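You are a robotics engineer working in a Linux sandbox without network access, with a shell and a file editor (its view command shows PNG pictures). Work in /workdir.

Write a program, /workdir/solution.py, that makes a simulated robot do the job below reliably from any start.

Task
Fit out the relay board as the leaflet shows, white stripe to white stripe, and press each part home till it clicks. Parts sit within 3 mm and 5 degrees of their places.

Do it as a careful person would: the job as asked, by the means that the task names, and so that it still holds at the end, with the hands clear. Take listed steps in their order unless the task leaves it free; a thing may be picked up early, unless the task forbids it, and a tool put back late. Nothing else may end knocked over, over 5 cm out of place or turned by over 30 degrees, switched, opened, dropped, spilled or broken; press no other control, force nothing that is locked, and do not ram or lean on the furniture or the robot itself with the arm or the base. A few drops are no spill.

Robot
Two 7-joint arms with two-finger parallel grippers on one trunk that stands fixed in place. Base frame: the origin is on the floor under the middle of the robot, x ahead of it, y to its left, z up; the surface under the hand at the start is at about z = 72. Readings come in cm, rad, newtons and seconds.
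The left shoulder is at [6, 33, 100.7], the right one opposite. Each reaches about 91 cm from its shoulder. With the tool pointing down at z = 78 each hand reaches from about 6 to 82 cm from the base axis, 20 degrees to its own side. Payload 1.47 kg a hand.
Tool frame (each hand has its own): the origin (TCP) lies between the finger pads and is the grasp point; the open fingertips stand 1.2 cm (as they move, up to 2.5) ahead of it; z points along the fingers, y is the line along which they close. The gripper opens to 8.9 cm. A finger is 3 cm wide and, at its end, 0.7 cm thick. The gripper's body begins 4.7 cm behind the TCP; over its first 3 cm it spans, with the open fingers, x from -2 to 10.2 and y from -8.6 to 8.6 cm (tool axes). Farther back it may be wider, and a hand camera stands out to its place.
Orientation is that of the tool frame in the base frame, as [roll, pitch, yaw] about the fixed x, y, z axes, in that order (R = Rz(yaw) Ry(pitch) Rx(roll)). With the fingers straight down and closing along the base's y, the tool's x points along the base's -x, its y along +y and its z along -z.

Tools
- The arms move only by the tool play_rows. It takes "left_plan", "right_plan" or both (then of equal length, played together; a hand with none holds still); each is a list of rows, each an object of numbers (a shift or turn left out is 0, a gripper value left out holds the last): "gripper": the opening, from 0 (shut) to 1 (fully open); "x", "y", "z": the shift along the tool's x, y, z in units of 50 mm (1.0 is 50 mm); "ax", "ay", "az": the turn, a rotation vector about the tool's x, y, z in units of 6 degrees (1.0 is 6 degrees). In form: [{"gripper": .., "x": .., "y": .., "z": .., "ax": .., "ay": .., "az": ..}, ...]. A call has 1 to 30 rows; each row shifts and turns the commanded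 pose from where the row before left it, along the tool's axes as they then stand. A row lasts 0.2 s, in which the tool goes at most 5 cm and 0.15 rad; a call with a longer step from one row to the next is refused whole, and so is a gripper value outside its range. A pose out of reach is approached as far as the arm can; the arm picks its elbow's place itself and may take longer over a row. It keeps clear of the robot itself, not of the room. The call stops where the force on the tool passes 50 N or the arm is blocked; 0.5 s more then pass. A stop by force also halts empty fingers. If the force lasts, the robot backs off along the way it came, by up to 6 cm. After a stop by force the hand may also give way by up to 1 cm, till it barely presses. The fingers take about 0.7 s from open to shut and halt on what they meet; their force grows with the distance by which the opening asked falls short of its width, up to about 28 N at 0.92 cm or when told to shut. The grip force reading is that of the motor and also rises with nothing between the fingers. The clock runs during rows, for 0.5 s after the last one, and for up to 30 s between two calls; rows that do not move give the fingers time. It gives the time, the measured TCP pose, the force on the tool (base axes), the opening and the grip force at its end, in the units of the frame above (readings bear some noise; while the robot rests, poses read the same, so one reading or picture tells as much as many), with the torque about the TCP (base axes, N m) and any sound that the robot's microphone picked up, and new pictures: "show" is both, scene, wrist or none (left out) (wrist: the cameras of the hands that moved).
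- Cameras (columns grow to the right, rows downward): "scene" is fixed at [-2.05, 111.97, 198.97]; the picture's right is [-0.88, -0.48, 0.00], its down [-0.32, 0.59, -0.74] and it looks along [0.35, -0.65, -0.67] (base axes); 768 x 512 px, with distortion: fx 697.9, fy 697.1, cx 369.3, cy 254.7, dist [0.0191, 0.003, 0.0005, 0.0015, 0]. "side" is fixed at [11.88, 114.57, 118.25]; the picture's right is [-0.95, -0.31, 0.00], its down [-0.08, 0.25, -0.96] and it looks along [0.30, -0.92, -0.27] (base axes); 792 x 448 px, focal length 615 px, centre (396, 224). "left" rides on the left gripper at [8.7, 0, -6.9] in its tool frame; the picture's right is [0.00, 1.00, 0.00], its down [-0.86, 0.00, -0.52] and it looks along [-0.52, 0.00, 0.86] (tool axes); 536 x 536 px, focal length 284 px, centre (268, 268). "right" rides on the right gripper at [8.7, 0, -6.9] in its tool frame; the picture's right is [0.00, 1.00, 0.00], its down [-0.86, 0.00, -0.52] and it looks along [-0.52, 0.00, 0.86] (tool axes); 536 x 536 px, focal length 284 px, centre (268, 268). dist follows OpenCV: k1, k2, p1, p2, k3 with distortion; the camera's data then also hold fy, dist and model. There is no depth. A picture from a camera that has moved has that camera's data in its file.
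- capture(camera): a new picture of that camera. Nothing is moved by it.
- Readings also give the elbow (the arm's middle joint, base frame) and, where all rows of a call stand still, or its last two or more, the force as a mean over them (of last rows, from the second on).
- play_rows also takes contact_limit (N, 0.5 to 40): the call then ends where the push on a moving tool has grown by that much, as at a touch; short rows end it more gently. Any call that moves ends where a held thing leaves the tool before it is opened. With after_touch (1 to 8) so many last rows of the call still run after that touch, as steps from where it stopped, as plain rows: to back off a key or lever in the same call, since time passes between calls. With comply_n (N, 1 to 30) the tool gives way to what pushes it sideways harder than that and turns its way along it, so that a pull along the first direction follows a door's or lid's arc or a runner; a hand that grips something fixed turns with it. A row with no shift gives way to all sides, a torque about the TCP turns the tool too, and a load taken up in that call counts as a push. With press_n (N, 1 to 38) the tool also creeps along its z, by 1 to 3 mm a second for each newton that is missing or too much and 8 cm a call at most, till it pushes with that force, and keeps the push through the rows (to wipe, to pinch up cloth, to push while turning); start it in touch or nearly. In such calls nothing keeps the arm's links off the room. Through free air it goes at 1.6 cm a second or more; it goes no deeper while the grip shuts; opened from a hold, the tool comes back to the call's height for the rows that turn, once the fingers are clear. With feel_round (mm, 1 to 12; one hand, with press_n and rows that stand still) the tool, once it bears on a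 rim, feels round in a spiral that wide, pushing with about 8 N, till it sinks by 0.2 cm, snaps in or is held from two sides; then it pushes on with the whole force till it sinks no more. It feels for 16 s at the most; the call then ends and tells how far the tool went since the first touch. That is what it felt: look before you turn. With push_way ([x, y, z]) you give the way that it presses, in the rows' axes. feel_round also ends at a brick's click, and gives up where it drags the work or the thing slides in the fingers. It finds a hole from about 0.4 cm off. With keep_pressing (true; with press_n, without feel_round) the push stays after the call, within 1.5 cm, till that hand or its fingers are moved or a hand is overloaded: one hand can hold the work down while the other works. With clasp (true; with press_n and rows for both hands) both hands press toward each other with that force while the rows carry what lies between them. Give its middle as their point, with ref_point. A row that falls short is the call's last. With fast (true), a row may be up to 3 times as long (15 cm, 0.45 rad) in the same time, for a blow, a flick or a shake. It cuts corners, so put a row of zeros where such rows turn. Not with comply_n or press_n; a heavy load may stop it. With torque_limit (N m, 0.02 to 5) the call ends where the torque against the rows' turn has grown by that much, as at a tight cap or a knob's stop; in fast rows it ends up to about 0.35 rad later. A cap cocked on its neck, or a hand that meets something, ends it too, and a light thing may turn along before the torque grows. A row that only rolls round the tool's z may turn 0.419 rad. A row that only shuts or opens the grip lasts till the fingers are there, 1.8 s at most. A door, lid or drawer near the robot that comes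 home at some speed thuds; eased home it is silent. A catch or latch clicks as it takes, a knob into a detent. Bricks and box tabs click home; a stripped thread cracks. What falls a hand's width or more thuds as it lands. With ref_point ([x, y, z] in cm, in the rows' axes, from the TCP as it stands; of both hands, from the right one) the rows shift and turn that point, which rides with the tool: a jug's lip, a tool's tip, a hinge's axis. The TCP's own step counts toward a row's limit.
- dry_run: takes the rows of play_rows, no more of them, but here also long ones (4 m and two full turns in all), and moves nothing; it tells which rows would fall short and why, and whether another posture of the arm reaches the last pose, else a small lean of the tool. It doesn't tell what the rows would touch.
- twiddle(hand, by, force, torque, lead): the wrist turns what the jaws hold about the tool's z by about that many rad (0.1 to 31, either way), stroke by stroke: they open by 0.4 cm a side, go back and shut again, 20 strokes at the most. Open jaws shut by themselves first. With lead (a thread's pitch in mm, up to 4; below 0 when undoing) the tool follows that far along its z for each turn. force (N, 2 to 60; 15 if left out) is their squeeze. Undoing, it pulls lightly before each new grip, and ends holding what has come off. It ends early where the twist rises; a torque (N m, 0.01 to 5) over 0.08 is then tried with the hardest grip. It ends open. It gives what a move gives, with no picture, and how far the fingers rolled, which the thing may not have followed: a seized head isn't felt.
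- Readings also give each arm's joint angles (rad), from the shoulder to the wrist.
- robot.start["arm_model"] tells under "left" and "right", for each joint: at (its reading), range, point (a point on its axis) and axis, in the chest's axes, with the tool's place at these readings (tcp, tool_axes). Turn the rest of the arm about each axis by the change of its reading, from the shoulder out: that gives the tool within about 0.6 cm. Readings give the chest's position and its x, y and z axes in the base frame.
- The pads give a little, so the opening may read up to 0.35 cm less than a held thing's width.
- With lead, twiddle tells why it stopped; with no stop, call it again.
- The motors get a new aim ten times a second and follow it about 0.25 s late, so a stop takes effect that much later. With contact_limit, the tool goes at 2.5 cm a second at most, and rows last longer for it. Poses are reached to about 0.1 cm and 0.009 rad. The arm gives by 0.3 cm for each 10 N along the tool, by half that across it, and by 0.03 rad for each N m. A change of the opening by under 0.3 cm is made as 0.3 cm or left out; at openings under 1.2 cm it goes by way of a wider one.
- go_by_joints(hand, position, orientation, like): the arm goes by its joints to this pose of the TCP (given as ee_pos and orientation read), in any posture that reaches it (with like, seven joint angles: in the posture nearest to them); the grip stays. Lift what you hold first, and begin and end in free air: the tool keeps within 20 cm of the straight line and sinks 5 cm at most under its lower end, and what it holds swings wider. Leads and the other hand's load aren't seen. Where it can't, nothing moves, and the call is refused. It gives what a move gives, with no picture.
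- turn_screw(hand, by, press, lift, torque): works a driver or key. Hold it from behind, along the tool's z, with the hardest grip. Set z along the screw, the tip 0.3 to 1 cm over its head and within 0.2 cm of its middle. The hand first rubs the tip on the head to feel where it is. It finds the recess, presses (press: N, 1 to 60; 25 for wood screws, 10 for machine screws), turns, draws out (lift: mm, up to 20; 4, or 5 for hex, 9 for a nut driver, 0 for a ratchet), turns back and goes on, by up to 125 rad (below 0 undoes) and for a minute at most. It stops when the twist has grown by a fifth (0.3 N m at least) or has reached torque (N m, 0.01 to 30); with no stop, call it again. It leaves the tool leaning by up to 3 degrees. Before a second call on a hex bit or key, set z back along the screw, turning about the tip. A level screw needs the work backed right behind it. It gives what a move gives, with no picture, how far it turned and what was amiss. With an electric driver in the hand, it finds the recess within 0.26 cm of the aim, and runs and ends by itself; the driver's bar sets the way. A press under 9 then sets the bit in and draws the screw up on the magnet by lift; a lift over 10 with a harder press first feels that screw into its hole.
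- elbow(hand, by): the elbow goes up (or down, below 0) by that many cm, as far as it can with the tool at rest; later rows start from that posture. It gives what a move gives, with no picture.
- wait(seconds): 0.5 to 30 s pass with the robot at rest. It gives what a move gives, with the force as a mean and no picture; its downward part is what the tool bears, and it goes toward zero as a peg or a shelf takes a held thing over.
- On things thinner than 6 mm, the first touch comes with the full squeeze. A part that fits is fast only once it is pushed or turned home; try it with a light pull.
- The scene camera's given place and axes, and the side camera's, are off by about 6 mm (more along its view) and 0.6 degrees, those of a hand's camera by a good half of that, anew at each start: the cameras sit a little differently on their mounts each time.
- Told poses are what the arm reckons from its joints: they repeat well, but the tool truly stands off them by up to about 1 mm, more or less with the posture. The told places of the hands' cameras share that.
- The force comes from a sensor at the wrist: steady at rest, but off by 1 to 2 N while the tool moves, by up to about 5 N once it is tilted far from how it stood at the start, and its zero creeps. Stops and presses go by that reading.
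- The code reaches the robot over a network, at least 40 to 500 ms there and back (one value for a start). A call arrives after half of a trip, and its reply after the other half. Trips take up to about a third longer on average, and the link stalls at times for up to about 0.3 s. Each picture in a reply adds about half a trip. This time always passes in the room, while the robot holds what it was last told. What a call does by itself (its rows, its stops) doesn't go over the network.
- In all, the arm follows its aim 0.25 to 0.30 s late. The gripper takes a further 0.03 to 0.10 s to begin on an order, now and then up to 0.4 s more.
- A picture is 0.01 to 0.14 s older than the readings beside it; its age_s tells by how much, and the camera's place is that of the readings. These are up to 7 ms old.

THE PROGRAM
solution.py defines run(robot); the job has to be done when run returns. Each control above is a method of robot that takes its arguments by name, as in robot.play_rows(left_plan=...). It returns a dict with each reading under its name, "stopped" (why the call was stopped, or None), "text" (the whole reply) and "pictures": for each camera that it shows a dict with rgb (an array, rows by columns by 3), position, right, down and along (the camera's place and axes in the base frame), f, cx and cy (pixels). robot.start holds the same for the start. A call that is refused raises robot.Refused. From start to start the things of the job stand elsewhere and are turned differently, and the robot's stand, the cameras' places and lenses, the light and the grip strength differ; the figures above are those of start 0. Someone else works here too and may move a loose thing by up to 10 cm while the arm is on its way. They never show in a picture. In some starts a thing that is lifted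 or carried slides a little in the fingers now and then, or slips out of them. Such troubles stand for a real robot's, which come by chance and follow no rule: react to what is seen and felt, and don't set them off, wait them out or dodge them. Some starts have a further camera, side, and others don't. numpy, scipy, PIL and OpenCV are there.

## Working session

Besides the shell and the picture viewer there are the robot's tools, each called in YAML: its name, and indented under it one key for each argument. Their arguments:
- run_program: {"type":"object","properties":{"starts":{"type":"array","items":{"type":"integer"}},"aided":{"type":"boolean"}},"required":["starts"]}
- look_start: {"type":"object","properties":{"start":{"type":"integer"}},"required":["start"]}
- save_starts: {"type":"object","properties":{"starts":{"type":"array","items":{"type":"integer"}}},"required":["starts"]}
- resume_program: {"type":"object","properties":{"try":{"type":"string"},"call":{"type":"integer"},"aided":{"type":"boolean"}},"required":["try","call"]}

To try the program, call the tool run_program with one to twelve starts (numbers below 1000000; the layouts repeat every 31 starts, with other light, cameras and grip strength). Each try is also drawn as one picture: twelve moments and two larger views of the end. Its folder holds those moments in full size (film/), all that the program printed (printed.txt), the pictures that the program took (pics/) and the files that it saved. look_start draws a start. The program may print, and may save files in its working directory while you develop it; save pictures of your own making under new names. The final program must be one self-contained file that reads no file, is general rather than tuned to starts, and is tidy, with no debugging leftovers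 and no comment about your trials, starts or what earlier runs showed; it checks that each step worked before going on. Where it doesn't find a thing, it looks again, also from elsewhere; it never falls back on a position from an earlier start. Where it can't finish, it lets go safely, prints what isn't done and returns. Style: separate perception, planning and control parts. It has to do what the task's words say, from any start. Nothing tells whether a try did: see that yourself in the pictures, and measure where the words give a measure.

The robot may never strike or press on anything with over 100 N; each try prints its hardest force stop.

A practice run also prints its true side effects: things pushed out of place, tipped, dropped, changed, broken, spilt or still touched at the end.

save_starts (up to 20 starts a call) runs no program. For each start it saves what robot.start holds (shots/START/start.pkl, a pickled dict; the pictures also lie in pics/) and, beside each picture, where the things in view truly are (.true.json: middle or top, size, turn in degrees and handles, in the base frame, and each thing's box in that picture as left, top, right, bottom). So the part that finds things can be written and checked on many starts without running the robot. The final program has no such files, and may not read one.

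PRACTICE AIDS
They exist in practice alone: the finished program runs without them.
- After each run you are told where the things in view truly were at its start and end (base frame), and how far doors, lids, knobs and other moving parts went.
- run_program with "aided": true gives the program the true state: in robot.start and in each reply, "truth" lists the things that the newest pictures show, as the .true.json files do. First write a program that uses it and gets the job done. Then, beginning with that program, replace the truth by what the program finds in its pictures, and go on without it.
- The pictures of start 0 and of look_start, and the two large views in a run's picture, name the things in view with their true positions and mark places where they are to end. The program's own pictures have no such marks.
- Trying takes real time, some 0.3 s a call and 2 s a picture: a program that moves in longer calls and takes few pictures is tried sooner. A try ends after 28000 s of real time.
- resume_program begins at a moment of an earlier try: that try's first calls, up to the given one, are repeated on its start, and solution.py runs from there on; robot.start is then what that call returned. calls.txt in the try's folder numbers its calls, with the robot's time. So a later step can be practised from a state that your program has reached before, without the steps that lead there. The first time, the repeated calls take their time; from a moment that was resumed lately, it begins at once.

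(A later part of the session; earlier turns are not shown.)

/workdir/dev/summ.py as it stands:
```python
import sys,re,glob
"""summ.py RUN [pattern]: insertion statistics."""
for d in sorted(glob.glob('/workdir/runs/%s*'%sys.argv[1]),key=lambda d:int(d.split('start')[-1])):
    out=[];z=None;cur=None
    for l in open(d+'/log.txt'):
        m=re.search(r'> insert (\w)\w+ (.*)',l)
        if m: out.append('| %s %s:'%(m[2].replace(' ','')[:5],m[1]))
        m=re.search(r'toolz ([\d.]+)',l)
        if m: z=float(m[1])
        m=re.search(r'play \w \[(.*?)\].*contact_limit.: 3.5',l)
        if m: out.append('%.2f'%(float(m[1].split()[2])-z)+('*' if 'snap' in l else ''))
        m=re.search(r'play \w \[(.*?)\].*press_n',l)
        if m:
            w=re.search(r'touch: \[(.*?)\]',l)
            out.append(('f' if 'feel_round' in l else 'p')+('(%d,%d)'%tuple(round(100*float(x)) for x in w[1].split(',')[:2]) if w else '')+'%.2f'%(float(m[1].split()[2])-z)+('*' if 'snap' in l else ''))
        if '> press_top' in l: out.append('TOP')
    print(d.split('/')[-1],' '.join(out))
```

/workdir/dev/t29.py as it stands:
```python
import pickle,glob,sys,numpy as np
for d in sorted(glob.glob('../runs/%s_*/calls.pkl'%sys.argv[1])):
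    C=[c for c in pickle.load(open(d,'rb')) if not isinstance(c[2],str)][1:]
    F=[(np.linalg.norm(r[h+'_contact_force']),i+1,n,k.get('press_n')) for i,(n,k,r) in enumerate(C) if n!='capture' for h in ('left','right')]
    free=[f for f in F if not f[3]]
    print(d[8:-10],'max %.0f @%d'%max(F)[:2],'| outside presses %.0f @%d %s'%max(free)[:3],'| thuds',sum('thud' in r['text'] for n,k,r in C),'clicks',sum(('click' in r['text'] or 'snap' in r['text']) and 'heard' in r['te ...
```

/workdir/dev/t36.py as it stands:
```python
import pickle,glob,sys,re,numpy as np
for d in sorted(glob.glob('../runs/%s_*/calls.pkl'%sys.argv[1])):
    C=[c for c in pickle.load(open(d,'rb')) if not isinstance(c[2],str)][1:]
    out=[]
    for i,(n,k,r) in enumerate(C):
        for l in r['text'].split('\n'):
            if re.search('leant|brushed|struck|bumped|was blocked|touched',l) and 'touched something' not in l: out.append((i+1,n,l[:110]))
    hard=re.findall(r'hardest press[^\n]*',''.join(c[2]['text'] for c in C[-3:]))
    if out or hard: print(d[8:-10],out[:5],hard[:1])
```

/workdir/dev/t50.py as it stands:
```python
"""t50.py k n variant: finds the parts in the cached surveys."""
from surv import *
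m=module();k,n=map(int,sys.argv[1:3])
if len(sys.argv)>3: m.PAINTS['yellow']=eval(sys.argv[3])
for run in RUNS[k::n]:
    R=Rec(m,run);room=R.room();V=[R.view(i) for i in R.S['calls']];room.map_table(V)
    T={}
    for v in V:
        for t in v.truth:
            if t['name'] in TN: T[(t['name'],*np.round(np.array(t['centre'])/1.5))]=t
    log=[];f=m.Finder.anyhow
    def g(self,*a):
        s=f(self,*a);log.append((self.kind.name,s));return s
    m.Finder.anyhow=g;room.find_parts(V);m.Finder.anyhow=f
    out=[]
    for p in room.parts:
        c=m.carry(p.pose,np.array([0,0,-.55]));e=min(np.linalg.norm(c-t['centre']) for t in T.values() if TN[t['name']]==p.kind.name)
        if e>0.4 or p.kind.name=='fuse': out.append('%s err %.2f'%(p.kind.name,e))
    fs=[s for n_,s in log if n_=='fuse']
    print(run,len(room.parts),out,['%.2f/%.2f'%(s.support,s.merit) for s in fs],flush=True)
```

resume_program:
  try: "030_start12418"
  call: 529
  aided: true

```text
start 12418: the program ran to its end; ended at 1826 s after 263 calls; force stops 0; side effects: none; picture: runs/032_start12418/film.png
truly, at the start (base frame, cm): red relay middle [59.8, -15.3, 73.8], turned -123.0 degrees; blue relay middle [40.1, 11.7, 73.4], turned 132.0 degrees; blue relay middle [46.5, 4.5, 73.4], turned -175.0 degrees; blue relay middle [62.9, -35.6, 73.4], turned 154.0 degrees; terminal block middle [48.0, -5.7, 72.7], turned -145.0 degrees; yellow fuse middle [60.4, 10.6, 73.0], turned -177.0 degrees; large capacitor middle [46.2, -25.5, 73.5], turned -53.0 degrees; right parts holder middle [58.0, -24.5, 72.8], turned -90.0 degrees; left parts holder middle [58.0, 20.5, 72.8], turned -90.0 degrees
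truly, at the end (base frame, cm): red relay middle [64.5, 6.1, 75.5], turned -90.0 degrees; blue relay middle [64.5, 0.7, 75.5], turned -90.0 degrees; blue relay middle [64.5, -4.7, 75.5], turned -90.0 degrees; blue relay middle [64.5, -10.1, 75.5], turned -90.0 degrees; terminal block middle [57.9, 4.8, 75.2], turned -90.0 degrees; yellow fuse middle [57.9, -2.0, 75.2], turned -90.0 degrees; large capacitor middle [57.9, -8.8, 76.1], turned -90.0 degrees; new coil middle [56.5, 42.5, 74.5], turned -65.0 degrees; right parts holder middle [58.0, -24.5, 72.8], turned -90.0 degrees; left parts holder middle [58.0, 20.5, 72.8], turned -90.0 degrees; star knob middle [56.2, 65.0, 80.3], turned -90.0 degrees; coil clamp middle [61.5, 65.0, 79.9], turned -90.0 degrees
MAIN: the red relay isn't where it was
All parts are pressed home.
```

```bash
cd /workdir/dev; grep -v "^ *[0-9]* *[0-9.]* *\. " ../runs/032_start12418/log.txt | cut -c1-170 | sed -n 1,200p | grep -v "recover\|inspect  cpu" | tail -90; python t36.py 032; python t29.py 032
```

```text
 79 1416.0         anyhow red relay 2v [64.44  6.13 76.13] sup 0.75 merit 1.86 True err [-0.07  0.02  0.08] dyaw -90 tilt 1.8 (true 1)
 79 1416.0         near blue relay 2v [64.45  0.74 76.05] sup 0.80 merit 1.90 True err [-0.05  0.03  0.  ] dyaw -90 tilt 0.6 (true 0)
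 79 1416.0         near terminal block 2v [57.84  4.82 75.72] sup 0.85 merit 1.96 True err [-0.05  0.02 -0.03] dyaw -90 tilt 0.9 (true 0)
 79 1416.0     > press_top red relay@[64.44  6.13 76.13] MAIN 
 87 1436.3     < press_top  cpu 0.0
 87 1436.3   < attempt  cpu 17.4
 87 1436.3 < fit  cpu 38.5
 87 1436.3 > fit blue relay COIL 1
 87 1436.3   > attempt blue relay COIL 1
 87 1436.3     > inspect blue relay@[64.45  0.74 76.05] right
 92 1448.8         near blue relay 2v [64.5   0.76 76.04] sup 0.90 merit 2.06 True err [-0.01  0.06 -0.01] dyaw -90 tilt 0.5 (true 0)
 92 1448.8         anyhow blue relay 2v [64.5   0.76 76.04] sup 0.90 merit 2.06 True err [-0.01  0.06 -0.01] dyaw -90 tilt 0.5 (true 0)
 92 1448.8         near terminal block 2v [57.92  4.89 75.71] sup 0.77 merit 1.56 True err [ 0.02  0.09 -0.04] dyaw -90 tilt 0.6 (true 0)
 92 1448.8         near blue relay 2v [64.09 -5.17 75.38] sup 0.51 merit 1.63 True err [-0.44 -0.51 -0.67] dyaw -88 tilt 5.4 (true 0)
 92 1448.8     > press_top blue relay@[64.5   0.76 76.04] COIL 1 
100 1468.1     < press_top  cpu 0.0
100 1468.1   < attempt  cpu 2.0
100 1468.1 < fit  cpu 2.0
100 1468.1 > fit blue relay COIL 2
100 1468.1   > attempt blue relay COIL 2
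100 1468.1     > inspect blue relay@[64.09 -5.17 75.38] right
105 1474.6         near blue relay 2v [64.1  -4.93 75.48] sup 0.50 merit 1.61 True err [-0.38 -0.27 -0.57] dyaw -90 tilt 4.9 (true 0)
105 1474.6         anyhow blue relay 2v [64.51 -4.64 76.07] sup 0.87 merit 2.01 True err [0.01 0.06 0.02] dyaw -90 tilt 0.7 (true 0)
105 1474.6         near blue relay 2v [ 64.51 -10.04  76.02] sup 0.87 merit 2.04 True err [-0.    0.05 -0.03] dyaw -90 tilt 1.2 (true 1)
105 1474.6     > press_top blue relay@[64.51 -4.64 76.07] COIL 2 
113 1494.1     < press_top  cpu 0.0
113 1494.1   < attempt  cpu 1.8
113 1494.1 < fit  cpu 1.8
113 1494.1 > fit blue relay COIL 3
113 1494.1   > attempt blue relay COIL 3
113 1494.1     > inspect blue relay@[ 64.51 -10.04  76.02] right
118 1501.1         near blue relay 2v [ 64.53 -10.04  76.06] sup 0.81 merit 1.89 True err [0.02 0.05 0.01] dyaw -90 tilt 0.9 (true 1)
118 1501.1         anyhow blue relay 2v [ 64.53 -10.04  76.06] sup 0.81 merit 1.89 True err [0.02 0.05 0.01] dyaw -90 tilt 0.9 (true 1)
118 1501.1     > press_top blue relay@[ 64.53 -10.04  76.06] COIL 3 
126 1522.2     < press_top  cpu 0.0
126 1522.2   < attempt  cpu 1.5
126 1522.2 < fit  cpu 1.5
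126 1522.2 > fit terminal block 24 V IN
126 1522.2   > attempt terminal block 24 V IN
126 1522.2     > inspect terminal block@[57.92  4.89 75.71] left
132 1537.3         near terminal block 2v [57.86  4.76 75.74] sup 0.73 merit 1.74 True err [-0.05 -0.04 -0.01] dyaw -90 tilt 1.3 (true 0)
132 1537.3         anyhow terminal block 2v [57.86  4.76 75.74] sup 0.73 merit 1.74 True err [-0.05 -0.04 -0.01] dyaw -90 tilt 1.3 (true 0)
132 1537.3     > press_top terminal block@[57.86  4.76 75.74] 24 V IN 
140 1560.3     < press_top  cpu 0.0
140 1560.3   < attempt  cpu 1.3
140 1560.3 < fit  cpu 1.3
140 1560.3 > fit fuse FUSE
140 1560.3   > attempt fuse FUSE
140 1560.3     > pick fuse@[45.31  6.41 72.58] 
140 1560.3       > inspect fuse@[45.31  6.41 72.58] left
145 1567.4           near fuse 2v [45.27  6.44 72.52] sup 0.77 merit 2.19 True err [-0.06 -0.01  0.01] dyaw -90 tilt 88.9 (true 86)
145 1567.4           anyhow fuse 2v [45.27  6.44 72.52] sup 0.77 merit 2.19 True err [-0.06 -0.01  0.01] dyaw -90 tilt 88.9 (true 86)
152 1580.5     < pick Pick(left pass slant 4 spare 1.20) cpu 1.4
152 1580.5     > pass_on left 
152 1580.5       > present left 
155 1591.3       < present Pass(roll 90 lean 0) cpu 0.3
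157 1591.3         near fuse 2v [44.94  0.01 82.14] sup 0.72 merit 1.77 True err [-0.08 -0.05  0.01] dyaw -92 tilt 38.8 (true 38)
157 1591.3         load moved [-0.06 -0.03  0.03] [-1.16 -1.22 -0.11] err [-0.04 -0.01  0.01] dyaw -92 tilt 38.7 (true 38)
162 1600.8     < pass_on right cpu 1.2
162 1600.8     > insert right FUSE
164 1605.8       > line_up right FUSE
166 1608.2           near fuse 1v [58.01 -2.61 76.46] sup 0.61 merit 1.61 True err [ 0.14 -0.65 -1.08] dyaw -91 tilt 7.2 (true 1)
166 1608.2           load moved [ 0.09  0.1  -0.01] [ 1.4  -0.46  0.01] err [ 0.06  0.02 -0.01] dyaw -90 tilt 1.3 (true 1)
166 1608.2       < line_up  cpu 0.4
166 1608.2         seat [57.9  -1.99 75.78] moved [ 0.03 -0.    0.  ] toolz 78.53
172 1617.7         looks_home FUSE True
172 1617.7     < insert  cpu 0.5
172 1617.7   < attempt  cpu 3.6
172 1617.7 < fit  cpu 3.6
172 1617.7 > fit capacitor 4700 uF
172 1617.7   > attempt capacitor 4700 uF
172 1617.7     > search capacitor 
186 1639.9         anyhow capacitor 2v [ 20.91 -19.22  75.47] sup 0.29 merit 0.34 False err [-23.4   28.93   2.27] dyaw 139 tilt 123.3 (true 90)
186 1639.9         anyhow capacitor 2v [ 21.54 -19.9   76.32] sup 0.26 merit 0.32 False err [-22.94  29.14   2.85] dyaw 11 tilt 92.5 (true 90)
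186 1639.9         anyhow capacitor 2v [ 20.71 -17.35  75.78] sup 0.20 merit 0.26 False err [-23.93  31.7    2.24] dyaw -6 tilt 85.8 (true 90)
200 1677.2         anyhow capacitor 2v [ 19.06 -28.12  74.41] sup 0.33 merit 0.41 False err [-25.54  20.93   0.9 ] dyaw -1 tilt 88.7 (true 90)
200 1677.2         anyhow capacitor 2v [ 19.13 -26.66  74.52] sup 0.26 merit 0.35 False err [-25.41  22.38   1.12] dyaw 6 tilt 100.3 (true 90)
200 1677.2         anyhow capacitor 3v [ 44.1  -48.19  73.64] sup 0.71 merit 1.35 True err [0.05 0.32 0.15] dyaw 88 tilt 91.2 (true 90)
200 1677.2     < search  cpu 6.0
200 1677.2     > pick capacitor@[ 44.1  -48.19  73.64] 
200 1677.2       > inspect capacitor@[ 44.1  -48.19  73.64] right
210 1709.0     < pick Pick(right shift slant 30 spare 1.20) cpu 7.1
210 1709.0     > set_down right
214 1718.5     < set_down  cpu 0.0
214 1718.5   < attempt  cpu 14.9
214 1718.5   > attempt capacitor 4700 uF
214 1718.5     > pick capacitor@[44.05 -0.08 73.5 ] 
214 1718.5       > inspect capacitor@[44.05 -0.08 73.5 ] right
220 1733.5           near capacitor 2v [43.96 -1.15 73.48] sup 0.70 merit 1.33 True err [ 0.    0.01 -0.02] dyaw 90 tilt 89.7 (true 90)
220 1733.5           anyhow capacitor 2v [43.96 -1.15 73.48] sup 0.70 merit 1.33 True err [ 0.    0.01 -0.02] dyaw 90 tilt 89.7 (true 90)
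032_start12418 max 32 @138 | outside presses 2 @236 play_rows | thuds 0 clicks 2
```

```bash
cd /workdir/dev; export OMP_NUM_THREADS=1 OPENBLAS_NUM_THREADS=1; sed -i "s/if e>0.4 or p.kind.name=='fuse'/if e>0.45/" t50.py; (python t50.py 0 2 > /tmp/d0.txt 2>&1 &  python t50.py 1 2 > /tmp/d1.txt 2>&1; wait); cat /tmp/d0.txt /tmp/d1.txt | wc -l; cat /tmp/d0.txt /tmp/d1.txt | grep -v " 7 \[\]"
```

```text
78
030_start12412 6 [] ['0.82/2.39']
```

run_program:
  starts: [15500,15501,15502,15503,15505,15506,15508,15509]
  aided: true

```text
start 15500: the program ran to its end; ended at 598 s after 287 calls; force stops 0; side effects: none; picture: runs/033_start15500/film.png
truly, at the start (base frame, cm): red relay middle [63.4, -36.7, 73.4], turned -24.0 degrees; blue relay middle [51.3, 32.4, 73.4], turned 69.0 degrees; blue relay middle [42.6, 10.5, 73.4], turned -76.0 degrees; blue relay middle [43.7, -24.5, 73.4], turned -148.0 degrees; terminal block middle [51.6, 17.5, 72.7], turned -21.0 degrees; yellow fuse middle [46.9, 5.1, 72.5], turned -64.0 degrees; large capacitor middle [75.1, -30.3, 73.5], turned -149.0 degrees; right parts holder middle [63.0, -24.5, 72.8], turned -90.0 degrees; left parts holder middle [63.0, 20.5, 72.8], turned -90.0 degrees
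truly, at the end (base frame, cm): red relay middle [69.5, 6.1, 75.5], turned -90.0 degrees; blue relay middle [69.5, -10.1, 75.5], turned -89.0 degrees; blue relay middle [69.5, 0.7, 75.5], turned -90.0 degrees; blue relay middle [69.5, -4.8, 75.5], turned -90.0 degrees; terminal block middle [62.9, 4.8, 75.2], turned -90.0 degrees; yellow fuse middle [62.9, -2.0, 75.2], turned 90.0 degrees; large capacitor middle [62.9, -8.8, 76.1], turned -90.0 degrees; new coil middle [61.5, 42.5, 74.5], turned -65.0 degrees; right parts holder middle [63.0, -24.5, 72.8], turned -90.0 degrees; left parts holder middle [63.0, 20.5, 72.8], turned -90.0 degrees; star knob middle [61.2, 65.0, 80.3], turned -90.0 degrees
All parts are pressed home.

start 15501: the program ran to its end; ended at 782 s after 369 calls; force stops 0; side effects: none; picture: runs/033_start15501/film.png
truly, at the start (base frame, cm): red relay middle [68.9, -17.9, 73.4], turned -8.0 degrees; blue relay middle [65.2, 11.3, 73.9], turned 90.0 degrees; blue relay middle [70.2, 13.2, 73.5], turned 82.0 degrees; blue relay middle [63.8, -38.2, 73.4], turned 52.0 degrees; terminal block middle [45.9, -2.4, 72.7], turned 65.0 degrees; yellow fuse middle [70.6, 2.8, 72.8], turned 121.0 degrees; large capacitor middle [61.4, -17.2, 73.5], turned -84.0 degrees; left parts holder middle [58.0, 20.5, 72.8], turned -90.0 degrees; right parts holder middle [58.0, -24.5, 72.8], turned -90.0 degrees; new coil middle [56.5, 42.5, 74.5], turned -65.0 degrees; leaflet middle [85.5, -1.3, 85.3], turned -86.0 degrees
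truly, at the end (base frame, cm): red relay middle [64.5, 6.1, 75.5], turned -90.0 degrees; blue relay middle [64.5, -4.6, 75.5], turned -90.0 degrees; blue relay middle [64.5, 0.7, 75.5], turned -90.0 degrees; blue relay middle [64.5, -10.1, 75.5], turned -90.0 degrees; terminal block middle [57.9, 4.8, 75.2], turned -90.0 degrees; yellow fuse middle [57.9, -2.0, 75.2], turned 90.0 degrees; large capacitor middle [57.9, -8.8, 76.1], turned -90.0 degrees; right parts holder middle [58.0, -24.5, 72.8], turned -90.0 degrees; left parts holder middle [58.0, 20.5, 72.8], turned -90.0 degrees
COIL 2: the blue relay slipped out of the right hand
COIL 3: the blue relay slipped out of the left hand
COIL 3: the blue relay slipped out of the left hand
All parts are pressed home.

start 15502: the program ran to its end; ended at 775 s after 363 calls; force stops 0; side effects: none; picture: runs/033_start15502/film.png
truly, at the start (base frame, cm): red relay middle [47.2, -12.8, 73.4], turned 57.0 degrees; blue relay middle [51.1, 11.1, 73.4], turned 27.0 degrees; blue relay middle [71.2, -14.6, 73.9], turned -90.0 degrees; blue relay middle [52.1, 3.5, 73.4], turned -149.0 degrees; terminal block middle [53.4, -3.2, 72.7], turned -37.0 degrees; yellow fuse middle [73.1, 34.2, 72.5], turned -157.0 degrees; large capacitor middle [44.3, -5.3, 73.5], turned 141.0 degrees; right parts holder middle [63.0, -24.5, 72.8], turned -90.0 degrees; left parts holder middle [63.0, 20.5, 72.8], turned -90.0 degrees
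truly, at the end (base frame, cm): red relay middle [69.6, 6.1, 75.5], turned -90.0 degrees; blue relay middle [69.5, -10.1, 75.5], turned -90.0 degrees; blue relay middle [69.5, -4.7, 75.5], turned -90.0 degrees; blue relay middle [69.5, 0.7, 75.5], turned -90.0 degrees; terminal block middle [62.9, 4.8, 75.2], turned -90.0 degrees; yellow fuse middle [62.9, -2.0, 75.2], turned 90.0 degrees; large capacitor middle [62.9, -8.8, 76.1], turned -90.0 degrees; new coil middle [61.5, 42.5, 74.5], turned -65.0 degrees; right parts holder middle [63.0, -24.5, 72.8], turned -90.0 degrees; left parts holder middle [63.0, 20.5, 72.8], turned -90.0 degrees; star knob middle [61.2, 65.0, 80.3], turned -90.0 degrees
MAIN: the red relay slipped out of the right hand
COIL 2: the blue relay slipped out of the left hand
COIL 3: the blue relay slipped out of the left hand
4700 uF: the capacitor slipped out of the left hand
All parts are pressed home.

start 15503: the program ran to its end; ended at 940 s after 413 calls; force stops 0; side effects: none; picture: runs/033_start15503/film.png
truly, at the start (base frame, cm): red relay middle [69.1, -22.0, 73.4], turned -85.0 degrees; blue relay middle [48.5, 2.3, 73.4], turned 161.0 degrees; blue relay middle [37.1, 19.3, 73.4], turned 126.0 degrees; blue relay middle [48.8, -10.3, 73.4], turned 148.0 degrees; terminal block middle [53.4, 11.6, 73.1], turned -79.0 degrees; yellow fuse middle [71.2, -7.7, 72.5], turned 166.0 degrees; large capacitor middle [63.6, -17.1, 73.5], turned -98.0 degrees; right parts holder middle [58.0, -24.5, 72.8], turned -90.0 degrees; left parts holder middle [58.0, 20.5, 72.8], turned -90.0 degrees; new coil middle [56.5, 42.5, 74.5], turned -65.0 degrees
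truly, at the end (base frame, cm): red relay middle [64.5, 6.1, 75.5], turned -90.0 degrees; blue relay middle [64.5, -10.1, 75.5], turned -90.0 degrees; blue relay middle [64.5, 0.7, 75.5], turned -90.0 degrees; blue relay middle [64.5, -4.7, 75.5], turned -91.0 degrees; terminal block middle [57.9, 4.8, 75.2], turned -90.0 degrees; yellow fuse middle [57.9, -2.0, 75.2], turned -90.0 degrees; large capacitor middle [57.9, -8.8, 76.1], turned -90.0 degrees; new coil middle [56.5, 42.5, 74.5], turned -65.0 degrees; right parts holder middle [58.0, -24.5, 72.8], turned -90.0 degrees; left parts holder middle [58.0, 20.5, 72.8], turned -90.0 degrees
COIL 1: the blue relay slipped out of the left hand
COIL 1: the blue relay slipped out of the right hand
FUSE: the fuse slipped out of the left hand
All parts are pressed home.

start 15505: the program ran to its end; ended at 592 s after 288 calls; force stops 0; side effects: none; picture: runs/033_start15505/film.png
truly, at the start (base frame, cm): red relay middle [75.0, -20.5, 73.4], turned -175.0 degrees; blue relay middle [74.5, 24.1, 73.4], turned 59.0 degrees; blue relay middle [50.9, 10.7, 73.4], turned -117.0 degrees; blue relay middle [51.4, -31.7, 73.4], turned 113.0 degrees; terminal block middle [51.0, 4.4, 72.7], turned 160.0 degrees; yellow fuse middle [52.0, -10.9, 72.5], turned 45.0 degrees; large capacitor middle [41.1, -14.2, 73.5], turned 84.0 degrees; left parts holder middle [63.0, 20.5, 72.8], turned -90.0 degrees; right parts holder middle [63.0, -24.5, 72.8], turned -90.0 degrees; new coil middle [61.5, 42.5, 74.5], turned -65.0 degrees
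truly, at the end (base frame, cm): red relay middle [69.5, 6.1, 75.5], turned -90.0 degrees; blue relay middle [69.5, 0.7, 75.5], turned -90.0 degrees; blue relay middle [69.4, -10.1, 75.5], turned -90.0 degrees; blue relay middle [69.5, -4.7, 75.5], turned -90.0 degrees; terminal block middle [62.9, 4.8, 75.2], turned -89.0 degrees; yellow fuse middle [62.9, -2.0, 75.2], turned 90.0 degrees; large capacitor middle [62.9, -8.8, 76.1], turned -90.0 degrees; new coil middle [61.5, 42.5, 74.5], turned -65.0 degrees; right parts holder middle [63.0, -24.5, 72.8], turned -90.0 degrees; left parts holder middle [63.0, 20.5, 72.8], turned -90.0 degrees
COIL 1: the blue relay has moved
All parts are pressed home.

start 15506: the program ran to its end; ended at 646 s after 288 calls; force stops 0; side effects: none; picture: runs/033_start15506/film.png
truly, at the start (base frame, cm): red relay middle [71.0, -21.9, 73.4], turned 19.0 degrees; blue relay middle [71.8, 13.1, 73.4], turned 121.0 degrees; blue relay middle [42.4, 4.2, 73.4], turned 9.0 degrees; blue relay middle [42.2, -15.6, 73.4], turned -74.0 degrees; terminal block middle [48.6, -0.8, 72.7], turned -26.0 degrees; yellow fuse middle [40.6, 20.2, 72.5], turned 126.0 degrees; large capacitor middle [56.9, -25.8, 73.9], turned -78.0 degrees; left parts holder middle [58.0, 10.5, 72.8], turned -90.0 degrees; new coil middle [56.5, 32.5, 74.5], turned -65.0 degrees; right parts holder middle [58.0, -34.5, 72.8], turned -90.0 degrees
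truly, at the end (base frame, cm): red relay middle [64.5, -3.9, 75.5], turned -90.0 degrees; blue relay middle [64.5, -20.0, 75.5], turned -90.0 degrees; blue relay middle [64.5, -14.7, 75.5], turned -90.0 degrees; blue relay middle [64.5, -9.2, 75.5], turned -90.0 degrees; terminal block middle [57.9, -5.2, 75.2], turned -90.0 degrees; yellow fuse middle [57.9, -11.9, 75.2], turned 90.0 degrees; large capacitor middle [57.9, -18.8, 76.1], turned -91.0 degrees; new coil middle [56.5, 32.5, 74.5], turned -65.0 degrees; right parts holder middle [58.0, -34.5, 72.8], turned -90.0 degrees; star knob middle [56.2, 55.0, 80.3], turned -90.0 degrees; coil clamp middle [61.5, 55.0, 79.9], turned -90.0 degrees; burnt coil middle [61.5, 55.0, 76.1], turned -90.0 degrees; left parts holder middle [58.0, 10.5, 72.8], turned -90.0 degrees; star knob middle [66.8, 55.0, 80.3], turned -90.0 degrees
24 V IN: the fingers missed the terminal block
24 V IN: the terminal block isn't where it was
All parts are pressed home.

start 15508: the program ran to its end; ended at 547 s after 278 calls; force stops 0; side effects: none; picture: runs/033_start15508/film.png
truly, at the start (base frame, cm): red relay middle [63.1, -45.7, 73.4], turned 179.0 degrees; blue relay middle [56.1, 28.8, 73.4], turned 79.0 degrees; blue relay middle [41.5, 22.1, 73.4], turned 6.0 degrees; blue relay middle [68.8, -29.0, 73.4], turned 98.0 degrees; terminal block middle [45.5, 6.7, 72.7], turned 104.0 degrees; yellow fuse middle [73.2, 18.7, 72.5], turned 18.0 degrees; large capacitor middle [42.5, -9.0, 73.5], turned -179.0 degrees; star knob middle [56.2, 60.0, 80.3], turned -90.0 degrees; coil clamp middle [61.5, 60.0, 79.9], turned -90.0 degrees; star knob middle [66.8, 60.0, 80.3], turned -90.0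 degrees; burnt coil middle [61.5, 60.0, 76.1], turned -90.0 degrees; scrap tray middle [58.5, 83.5, 73.5], turned -90.0 degrees; new coil middle [56.5, 37.5, 74.5], turned -65.0 degrees; right parts holder middle [58.0, -29.5, 72.8], turned -90.0 degrees; leaflet middle [83.3, 60.0, 85.3], turned -90.0 degrees
truly, at the end (base frame, cm): red relay middle [64.5, 1.1, 75.5], turned -90.0 degrees; blue relay middle [64.5, -9.7, 75.5], turned -90.0 degrees; blue relay middle [64.5, -15.0, 75.5], turned -90.0 degrees; blue relay middle [64.5, -4.3, 75.5], turned -90.0 degrees; terminal block middle [57.9, -0.2, 75.2], turned -89.0 degrees; yellow fuse middle [57.9, -6.9, 75.2], turned 90.0 degrees; large capacitor middle [57.9, -13.8, 76.1], turned -90.0 degrees; new coil middle [56.5, 37.5, 74.5], turned -65.0 degrees; right parts holder middle [58.0, -29.5, 72.8], turned -90.0 degrees; left parts holder middle [58.0, 15.5, 72.8], turned -90.0 degrees; star knob middle [56.2, 60.0, 80.3], turned -90.0 degrees; coil clamp middle [61.5, 60.0, 79.9], turned -90.0 degrees; burnt coil middle [61.5, 60.0, 76.1], turned -90.0 degrees; star knob middle [66.8, 60.0, 80.3], turned -90.0 degrees
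All parts are pressed home.

start 15509: the program ran to its end; ended at 695 s after 348 calls; force stops 0; side effects: none; picture: runs/033_start15509/film.png
truly, at the start (base frame, cm): red relay middle [71.4, -38.6, 73.4], turned -158.0 degrees; blue relay middle [47.5, 11.1, 73.4], turned -121.0 degrees; blue relay middle [46.2, 32.5, 73.4], turned 109.0 degrees; blue relay middle [52.5, -3.5, 73.4], turned -168.0 degrees; terminal block middle [49.5, 2.2, 72.7], turned 172.0 degrees; yellow fuse middle [66.4, 10.6, 73.0], turned 179.0 degrees; large capacitor middle [70.3, -14.9, 73.9], turned -177.0 degrees; left parts holder middle [63.0, 20.5, 72.8], turned -90.0 degrees; right parts holder middle [63.0, -24.5, 72.8], turned -90.0 degrees; new coil middle [61.5, 42.5, 74.5], turned -65.0 degrees
truly, at the end (base frame, cm): red relay middle [69.5, 6.1, 75.5], turned -90.0 degrees; blue relay middle [69.5, -10.1, 75.5], turned -90.0 degrees; blue relay middle [69.5, -4.6, 75.5], turned -90.0 degrees; blue relay middle [69.5, 0.7, 75.5], turned -91.0 degrees; terminal block middle [62.9, 4.8, 75.2], turned -90.0 degrees; yellow fuse middle [62.9, -2.0, 75.2], turned -90.0 degrees; large capacitor middle [62.9, -8.8, 76.1], turned -90.0 degrees; new coil middle [61.5, 42.5, 74.5], turned -65.0 degrees; right parts holder middle [63.0, -24.5, 72.8], turned -90.0 degrees; left parts holder middle [63.0, 20.5, 72.8], turned -90.0 degrees
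MAIN: there is no way to take the red relay
MAIN: the red relay has moved
COIL 2: the blue relay slipped out of the left hand
4700 uF: the capacitor slipped out of the right hand
All parts are pressed home.
```

```bash
cd /workdir/dev; python t36.py 033; python t29.py 033; grep -h "SETBACK\|CRASH\|REFUSED" ../runs/033*/log.txt | grep -v attempt | cut -c1-120 | sed 's/  */ /g'; python summ.py 033 | tail -12
```

```text
033_start15500 max 2 @237 | outside presses 2 @228 play_rows | thuds 0 clicks 7
033_start15501 max 2 @317 | outside presses 2 @317 play_rows | thuds 0 clicks 7
033_start15502 max 3 @116 | outside presses 2 @308 go_by_joints | thuds 0 clicks 7
033_start15503 max 4 @109 | outside presses 4 @109 go_by_joints | thuds 0 clicks 7
033_start15505 max 3 @263 | outside presses 3 @263 play_rows | thuds 0 clicks 7
033_start15506 max 3 @264 | outside presses 3 @264 play_rows | thuds 0 clicks 7
033_start15508 max 3 @122 | outside presses 3 @122 play_rows | thuds 0 clicks 7
033_start15509 max 2 @193 | outside presses 2 @193 play_rows | thuds 0 clicks 7
115 244.0 < SETBACK present the blue relay slipped out of the right hand
115 244.0 < SETBACK pass_on the blue relay slipped out of the right hand
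166 354.2 < SETBACK present the blue relay slipped out of the left hand
166 354.2 < SETBACK pass_on the blue relay slipped out of the left hand
183 391.4 < SETBACK pick the blue relay slipped out of the left hand
 48 119.8 < SETBACK present the red relay slipped out of the right hand
 48 119.8 < SETBACK pass_on the red relay slipped out of the right hand
132 295.8 < SETBACK present the blue relay slipped out of the left hand
132 295.8 < SETBACK pass_on the blue relay slipped out of the left hand
183 400.1 < SETBACK pick the blue relay slipped out of the left hand
308 648.3 < SETBACK present the capacitor slipped out of the left hand
308 648.3 < SETBACK pass_on the capacitor slipped out of the left hand
 79 187.3 < SETBACK pick the blue relay slipped out of the left hand
109 260.1 < SETBACK insert the blue relay slipped out of the right hand
313 715.1 < SETBACK insert the fuse slipped out of the left hand
 76 169.7 < SETBACK pick the blue relay has moved
175 407.6 < SETBACK pick the fingers missed the terminal block
181 417.4 < SETBACK inspect the terminal block isn't where it was
181 417.4 < SETBACK pick the terminal block isn't where it was
 42 108.9 < SETBACK pick there is no way to take the red relay
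 52 128.0 < SETBACK pick the red relay has moved
 69 165.6 REFUSED go_by_joints it found no way there; nothing moved
138 304.0 < SETBACK present the blue relay slipped out of the left hand
138 304.0 < SETBACK pass_on the blue relay slipped out of the left hand
295 584.3 < SETBACK present the capacitor slipped out of the right hand
295 584.3 < SETBACK pass_on the capacitor slipped out of the right hand
033_start15500 | MAIN l: 0.71 f(-2,-3)-0.06* | COIL1 l: 0.82 f(6,3)0.05* | COIL2 r: 0.81 f(-19,-15)0.03* | COIL3 r: 0.79 f(5,-3)0.05* | 24VIN l: 0.21 f(-9,4)0.03* | FUSE l: 0.97 f(11,-3)0.06* | 4700u l: 0.89 f(3,-5)-0.02*
033_start15501 | MAIN l: 0.71 f(-7,6)-0.03* | COIL1 r: 0.95 f(2,9)0.01* | COIL2 r: 0.82 f(1,4)0.00* | COIL3 r: 0.79 f(2,-7)0.02* | 24VIN l: 0.20 f(-13,-5)0.06* | FUSE l: 1.08 f(17,28)-0.06* | 4700u r: 0.89 f(4,4)-0.04*
033_start15502 | MAIN l: 0.70 f(2,1)-0.06* | COIL1 l: 0.78 f(4,1)0.03* | COIL2 l: 0.74 f(-6,-1)-0.10* | COIL3 r: 0.71 f(5,4)-0.04* | 24VIN l: 0.35 f(-10,0)0.04* | FUSE r: 1.06 f(7,-8)0.02* | 4700u r: 0.98 f(0,3)0.06*
033_start15503 | MAIN l: 1.07 f(5,-1)0.12* | COIL1 r: | COIL1 l: 0.80 f(4,1)0.06* | COIL2 l: 0.84 f(-5,2)0.11* | COIL3 r: 0.81 f(1,4)0.02* | 24VIN l: 1.15 f(-10,4)0.12* | FUSE l: | FUSE l: 0.93 f(3,-6)0.06* | 4700u l: 0.95 f(-1,-1)0.07*
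033_start15505 | MAIN l: 0.92 f(3,-4)0.02* | COIL1 r: 0.73 f(2,1)-0.04* | COIL2 l: 0.83 f(-1,-3)0.05* | COIL3 r: 0.78 f(-22,-8)0.02* | 24VIN r: 0.16 f(-9,-9)0.00* | FUSE l: 0.89 f(8,-5)-0.01* | 4700u r: 1.06 f(4,1)0.04*
033_start15506 | MAIN l: 0.72 f(1,-3)-0.03* | COIL1 r: 0.75 f(-21,-10)0.02* | COIL2 r: 0.73 f(-3,-12)-0.04* | COIL3 r: 0.75 f(5,-3)0.02* | 24VIN l: 1.13 f(-7,2)0.14* | FUSE r: 0.71 f(9,-4)-0.17* | 4700u l: 0.93 f(1,-9)0.03*
033_start15508 | MAIN l: 0.85 f(-2,-1)0.05* | COIL1 l: 1.19 f(0,-4)0.06* | COIL2 r: 1.02 f(3,9)0.24* | COIL3 r: 1.00 f(3,0)0.09* | 24VIN l: 1.14 f(-12,3)0.14* | FUSE r: 0.81 f(4,2)-0.05* | 4700u r: 1.01 f(6,1)0.14*
033_start15509 | MAIN l: 0.81 f(2,-3)-0.01* | COIL1 l: 0.86 f(2,8)0.08* | COIL2 r: 0.81 f(6,2)0.06* | COIL3 r: 0.83 f(3,-2)0.06* | 24VIN l: 1.38 f(-1,29)0.27* | FUSE r: 0.92 f(14,3)-0.06* | 4700u l: 0.88 f(-3,-4)-0.01*
```

run_program:
  starts: [15510,15511,15513,15514,15517,15518,15520,15521]
  aided: true

```text
start 15510: the program ran to its end; ended at 671 s after 306 calls; force stops 0; side effects: none; picture: runs/034_start15510/film.png
truly, at the start (base frame, cm): red relay middle [67.8, -32.0, 73.4], turned -179.0 degrees; blue relay middle [53.0, 0.4, 73.8], turned -178.0 degrees; blue relay middle [67.4, 23.8, 73.4], turned 79.0 degrees; blue relay middle [47.0, -15.8, 73.4], turned 87.0 degrees; terminal block middle [58.9, 6.1, 73.3], turned 163.0 degrees; yellow fuse middle [52.5, -9.5, 72.9], turned -100.0 degrees; large capacitor middle [58.2, -21.6, 73.7], turned -139.0 degrees; right parts holder middle [58.0, -29.5, 72.8], turned -90.0 degrees; left parts holder middle [58.0, 15.5, 72.8], turned -90.0 degrees; new coil middle [56.5, 37.5, 74.5], turned -65.0 degrees
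truly, at the end (base frame, cm): red relay middle [64.5, 1.1, 75.5], turned -90.0 degrees; blue relay middle [64.5, -4.3, 75.5], turned -90.0 degrees; blue relay middle [64.5, -9.7, 75.5], turned -90.0 degrees; blue relay middle [64.5, -15.1, 75.5], turned -90.0 degrees; terminal block middle [57.9, -0.2, 75.2], turned -90.0 degrees; yellow fuse middle [57.9, -7.0, 75.2], turned -90.0 degrees; large capacitor middle [57.9, -13.8, 76.1], turned -90.0 degrees; new coil middle [56.5, 37.5, 74.5], turned -65.0 degrees; right parts holder middle [58.0, -29.5, 72.8], turned -90.0 degrees; left parts holder middle [58.0, 15.5, 72.8], turned -90.0 degrees; star knob middle [56.2, 60.0, 80.3], turned -90.0 degrees; coil clamp middle [61.5, 60.0, 79.9], turned -90.0 degrees; burnt coil middle [61.5, 60.0, 76.1], turned -90.0 degrees; star knob middle [66.8, 60.0, 80.3], turned -90.0 degrees
COIL 1: the blue relay has moved
All parts are pressed home.

start 15511: the program ran to its end; ended at 545 s after 279 calls; force stops 0; side effects: none; picture: runs/034_start15511/film.png
truly, at the start (base frame, cm): red relay middle [50.9, -12.6, 73.4], turned -42.0 degrees; blue relay middle [39.3, 25.1, 73.4], turned 45.0 degrees; blue relay middle [46.6, -3.7, 73.4], turned 73.0 degrees; blue relay middle [47.2, -23.1, 73.4], turned 155.0 degrees; terminal block middle [47.9, 9.4, 72.7], turned 134.0 degrees; yellow fuse middle [40.8, 1.4, 72.5], turned -93.0 degrees; large capacitor middle [61.4, -39.9, 73.5], turned 88.0 degrees; right parts holder middle [58.0, -24.5, 72.8], turned -90.0 degrees; left parts holder middle [58.0, 20.5, 72.8], turned -90.0 degrees; new coil middle [56.5, 42.5, 74.5], turned -65.0 degrees; leaflet middle [84.5, 4.4, 85.3], turned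 -93.0 degrees
truly, at the end (base frame, cm): red relay middle [64.5, 6.1, 75.5], turned -90.0 degrees; blue relay middle [64.5, -10.0, 75.5], turned -90.0 degrees; blue relay middle [64.5, 0.7, 75.5], turned -90.0 degrees; blue relay middle [64.5, -4.7, 75.5], turned -90.0 degrees; terminal block middle [57.9, 4.8, 75.2], turned -90.0 degrees; yellow fuse middle [57.9, -2.0, 75.2], turned -90.0 degrees; large capacitor middle [57.9, -8.8, 76.1], turned -90.0 degrees; new coil middle [56.5, 42.5, 74.5], turned -65.0 degrees; right parts holder middle [58.0, -24.5, 72.8], turned -90.0 degrees; left parts holder middle [58.0, 20.5, 72.8], turned -90.0 degrees
All parts are pressed home.

start 15513: the program ran to its end; ended at 612 s after 285 calls; force stops 0; side effects: none; picture: runs/034_start15513/film.png
truly, at the start (base frame, cm): red relay middle [43.6, -28.2, 73.4], turned 71.0 degrees; blue relay middle [67.6, 17.7, 73.4], turned 76.0 degrees; blue relay middle [44.7, 21.9, 73.4], turned -31.0 degrees; blue relay middle [69.6, -34.1, 73.4], turned -130.0 degrees; terminal block middle [40.6, 7.4, 72.7], turned -77.0 degrees; yellow fuse middle [74.0, 2.6, 72.5], turned -126.0 degrees; large capacitor middle [47.0, -7.4, 73.5], turned -107.0 degrees; new coil middle [56.5, 32.5, 74.5], turned -65.0 degrees; left parts holder middle [58.0, 10.5, 72.8], turned -90.0 degrees; right parts holder middle [58.0, -34.5, 72.8], turned -90.0 degrees; star knob middle [56.2, 55.0, 80.3], turned -90.0 degrees
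truly, at the end (base frame, cm): red relay middle [64.5, -3.9, 75.5], turned -90.0 degrees; blue relay middle [64.5, -20.0, 75.5], turned -90.0 degrees; blue relay middle [64.5, -14.7, 75.5], turned -90.0 degrees; blue relay middle [64.5, -9.3, 75.5], turned -90.0 degrees; terminal block middle [57.9, -5.2, 75.2], turned -89.0 degrees; yellow fuse middle [57.9, -12.0, 75.2], turned -90.0 degrees; large capacitor middle [57.9, -18.8, 76.1], turned -90.0 degrees; new coil middle [56.5, 32.5, 74.5], turned -65.0 degrees; right parts holder middle [58.0, -34.5, 72.8], turned -90.0 degrees; star knob middle [56.2, 55.0, 80.3], turned -90.0 degrees; coil clamp middle [61.5, 55.0, 79.9], turned -90.0 degrees; burnt coil middle [61.5, 55.0, 76.1], turned -90.0 degrees; left parts holder middle [58.0, 10.5, 72.8], turned -90.0 degrees; star knob middle [66.8, 55.0, 80.3], turned -90.0 degrees
All parts are pressed home.

start 15514: the program ran to its end; ended at 624 s after 292 calls; force stops 0; side effects: none; picture: runs/034_start15514/film.png
truly, at the start (base frame, cm): red relay middle [72.3, -36.9, 73.4], turned 171.0 degrees; blue relay middle [45.9, 25.9, 73.4], turned -124.0 degrees; blue relay middle [70.8, 9.7, 73.4], turned -72.0 degrees; blue relay middle [73.6, -29.8, 73.4], turned -164.0 degrees; terminal block middle [43.3, 9.4, 72.7], turned 104.0 degrees; yellow fuse middle [59.9, 26.1, 72.5], turned -2.0 degrees; large capacitor middle [41.8, -12.8, 73.5], turned -173.0 degrees; left parts holder middle [58.0, 15.5, 72.8], turned -90.0 degrees; right parts holder middle [58.0, -29.5, 72.8], turned -90.0 degrees; new coil middle [56.5, 37.5, 74.5], turned -65.0 degrees
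truly, at the end (base frame, cm): red relay middle [64.5, 1.1, 75.5], turned -90.0 degrees; blue relay middle [64.5, -15.1, 75.5], turned -90.0 degrees; blue relay middle [64.5, -9.6, 75.5], turned -90.0 degrees; blue relay middle [64.5, -4.3, 75.5], turned -90.0 degrees; terminal block middle [57.9, -0.2, 75.2], turned -90.0 degrees; yellow fuse middle [57.9, -7.0, 75.2], turned 90.0 degrees; large capacitor middle [57.9, -13.8, 76.1], turned -90.0 degrees; new coil middle [56.5, 37.5, 74.5], turned -65.0 degrees; right parts holder middle [58.0, -29.5, 72.8], turned -90.0 degrees; left parts holder middle [58.0, 15.5, 72.8], turned -90.0 degrees; star knob middle [56.2, 60.0, 80.3], turned -90.0 degrees; coil clamp middle [61.5, 60.0, 79.9], turned -90.0 degrees; burnt coil middle [61.5, 60.0, 76.1], turned -90.0 degrees; star knob middle [66.8, 60.0, 80.3], turned -90.0 degrees
MAIN: the red relay has moved
All parts are pressed home.

start 15517: the program ran to its end; ended at 566 s after 277 calls; force stops 0; side effects: none; picture: runs/034_start15517/film.png
truly, at the start (base frame, cm): red relay middle [76.8, -18.6, 73.4], turned -15.0 degrees; blue relay middle [70.5, 25.3, 73.4], turned 85.0 degrees; blue relay middle [46.6, 3.5, 73.4], turned -114.0 degrees; blue relay middle [72.6, -27.9, 73.4], turned 166.0 degrees; terminal block middle [46.2, 12.1, 72.7], turned 109.0 degrees; yellow fuse middle [49.0, -8.7, 72.5], turned -105.0 degrees; large capacitor middle [47.8, -15.3, 73.5], turned -106.0 degrees; left parts holder middle [58.0, 20.5, 72.8], turned -90.0 degrees; right parts holder middle [58.0, -24.5, 72.8], turned -90.0 degrees; new coil middle [56.5, 42.5, 74.5], turned -65.0 degrees
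truly, at the end (base frame, cm): red relay middle [64.5, 6.1, 75.5], turned -90.0 degrees; blue relay middle [64.5, -10.1, 75.5], turned -90.0 degrees; blue relay middle [64.5, 0.6, 75.6], turned -90.0 degrees; blue relay middle [64.4, -4.6, 75.6], turned -90.0 degrees; terminal block middle [57.9, 4.8, 75.2], turned -90.0 degrees; yellow fuse middle [57.9, -2.0, 75.2], turned 90.0 degrees; large capacitor middle [57.9, -8.8, 76.1], turned -90.0 degrees; new coil middle [56.5, 42.5, 74.5], turned -65.0 degrees; right parts holder middle [58.0, -24.5, 72.8], turned -90.0 degrees; left parts holder middle [58.0, 20.5, 72.8], turned -90.0 degrees; star knob middle [56.2, 65.0, 80.3], turned -90.0 degrees; coil clamp middle [61.5, 65.0, 79.9], turned -90.0 degrees
All parts are pressed home.

start 15518: the program ran to its end; ended at 633 s after 296 calls; force stops 0; side effects: none; picture: runs/034_start15518/film.png
truly, at the start (base frame, cm): red relay middle [59.8, -15.3, 73.8], turned -123.0 degrees; blue relay middle [40.1, 11.7, 73.4], turned 132.0 degrees; blue relay middle [46.5, 4.5, 73.4], turned -175.0 degrees; blue relay middle [62.9, -35.7, 73.4], turned 154.0 degrees; terminal block middle [48.0, -5.7, 72.7], turned -145.0 degrees; yellow fuse middle [60.4, 10.6, 73.0], turned -177.0 degrees; large capacitor middle [46.2, -25.5, 73.5], turned -53.0 degrees; right parts holder middle [58.0, -24.5, 72.8], turned -90.0 degrees; left parts holder middle [58.0, 20.5, 72.8], turned -90.0 degrees
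truly, at the end (base frame, cm): red relay middle [64.5, 6.1, 75.5], turned -90.0 degrees; blue relay middle [64.5, -4.7, 75.5], turned -90.0 degrees; blue relay middle [64.4, 0.8, 75.6], turned -90.0 degrees; blue relay middle [64.4, -10.1, 75.5], turned -90.0 degrees; terminal block middle [57.9, 4.8, 75.2], turned -90.0 degrees; yellow fuse middle [57.9, -2.0, 75.2], turned -90.0 degrees; large capacitor middle [57.9, -8.8, 76.1], turned -90.0 degrees; right parts holder middle [58.0, -24.5, 72.8], turned -90.0 degrees; left parts holder middle [58.0, 20.5, 72.8], turned -90.0 degrees
24 V IN: the fingers missed the terminal block
24 V IN: the terminal block isn't where it was
All parts are pressed home.

start 15520: the program ran to its end; ended at 621 s after 291 calls; force stops 0; side effects: none; picture: runs/034_start15520/film.png
truly, at the start (base frame, cm): red relay middle [42.7, -45.0, 73.4], turned 180.0 degrees; blue relay middle [70.6, 9.0, 73.4], turned -60.0 degrees; blue relay middle [70.8, -3.0, 73.6], turned -3.0 degrees; blue relay middle [59.2, -25.3, 73.9], turned -90.0 degrees; terminal block middle [39.4, -11.4, 72.7], turned 179.0 degrees; yellow fuse middle [45.5, -21.8, 72.5], turned 17.0 degrees; large capacitor middle [44.6, -37.0, 73.5], turned -107.0 degrees; right parts holder middle [58.0, -34.5, 72.8], turned -90.0 degrees; left parts holder middle [58.0, 10.5, 72.8], turned -90.0 degrees; new coil middle [56.5, 32.5, 74.5], turned -65.0 degrees; leaflet middle [86.2, -3.1, 85.3], turned -86.0 degrees
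truly, at the end (base frame, cm): red relay middle [64.5, -3.9, 75.5], turned -90.0 degrees; blue relay middle [64.5, -14.6, 75.5], turned -90.0 degrees; blue relay middle [64.5, -9.2, 75.5], turned -91.0 degrees; blue relay middle [64.5, -20.1, 75.5], turned -90.0 degrees; terminal block middle [57.9, -5.2, 75.2], turned -90.0 degrees; yellow fuse middle [57.9, -12.0, 75.2], turned -90.0 degrees; large capacitor middle [57.9, -18.8, 76.1], turned -91.0 degrees; new coil middle [56.5, 32.5, 74.5], turned -65.0 degrees; right parts holder middle [58.0, -34.5, 72.8], turned -90.0 degrees; left parts holder middle [58.0, 10.5, 72.8], turned -90.0 degrees
All parts are pressed home.

start 15521: the program ran to its end; ended at 646 s after 310 calls; force stops 0; side effects: none; picture: runs/034_start15521/film.png
truly, at the start (base frame, cm): red relay middle [72.4, -20.7, 73.8], turned -93.0 degrees; blue relay middle [51.4, 1.9, 73.4], turned 78.0 degrees; blue relay middle [48.2, -9.3, 73.4], turned 53.0 degrees; blue relay middle [52.8, -15.8, 73.4], turned 163.0 degrees; terminal block middle [73.2, 14.3, 72.7], turned 110.0 degrees; yellow fuse middle [51.4, 7.5, 72.5], turned -169.0 degrees; large capacitor middle [72.0, -43.2, 73.5], turned 119.0 degrees; right parts holder middle [63.0, -29.5, 72.8], turned -90.0 degrees; left parts holder middle [63.0, 15.5, 72.8], turned -90.0 degrees
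truly, at the end (base frame, cm): red relay middle [69.5, 1.1, 75.5], turned -90.0 degrees; blue relay middle [69.5, -9.7, 75.5], turned -90.0 degrees; blue relay middle [69.5, -15.1, 75.5], turned -90.0 degrees; blue relay middle [69.5, -4.3, 75.5], turned -90.0 degrees; terminal block middle [62.9, -0.2, 75.2], turned -89.0 degrees; yellow fuse middle [62.9, -7.0, 75.2], turned -90.0 degrees; large capacitor middle [62.9, -13.8, 76.1], turned -91.0 degrees; new coil middle [61.5, 37.5, 74.5], turned -65.0 degrees; right parts holder middle [63.0, -29.5, 72.8], turned -90.0 degrees; star knob middle [61.2, 60.0, 80.3], turned -90.0 degrees; left parts holder middle [63.0, 15.5, 72.8], turned -90.0 degrees; coil clamp middle [66.5, 60.0, 79.9], turned -90.0 degrees
4700 uF: the capacitor slipped out of the left hand
All parts are pressed home.
```

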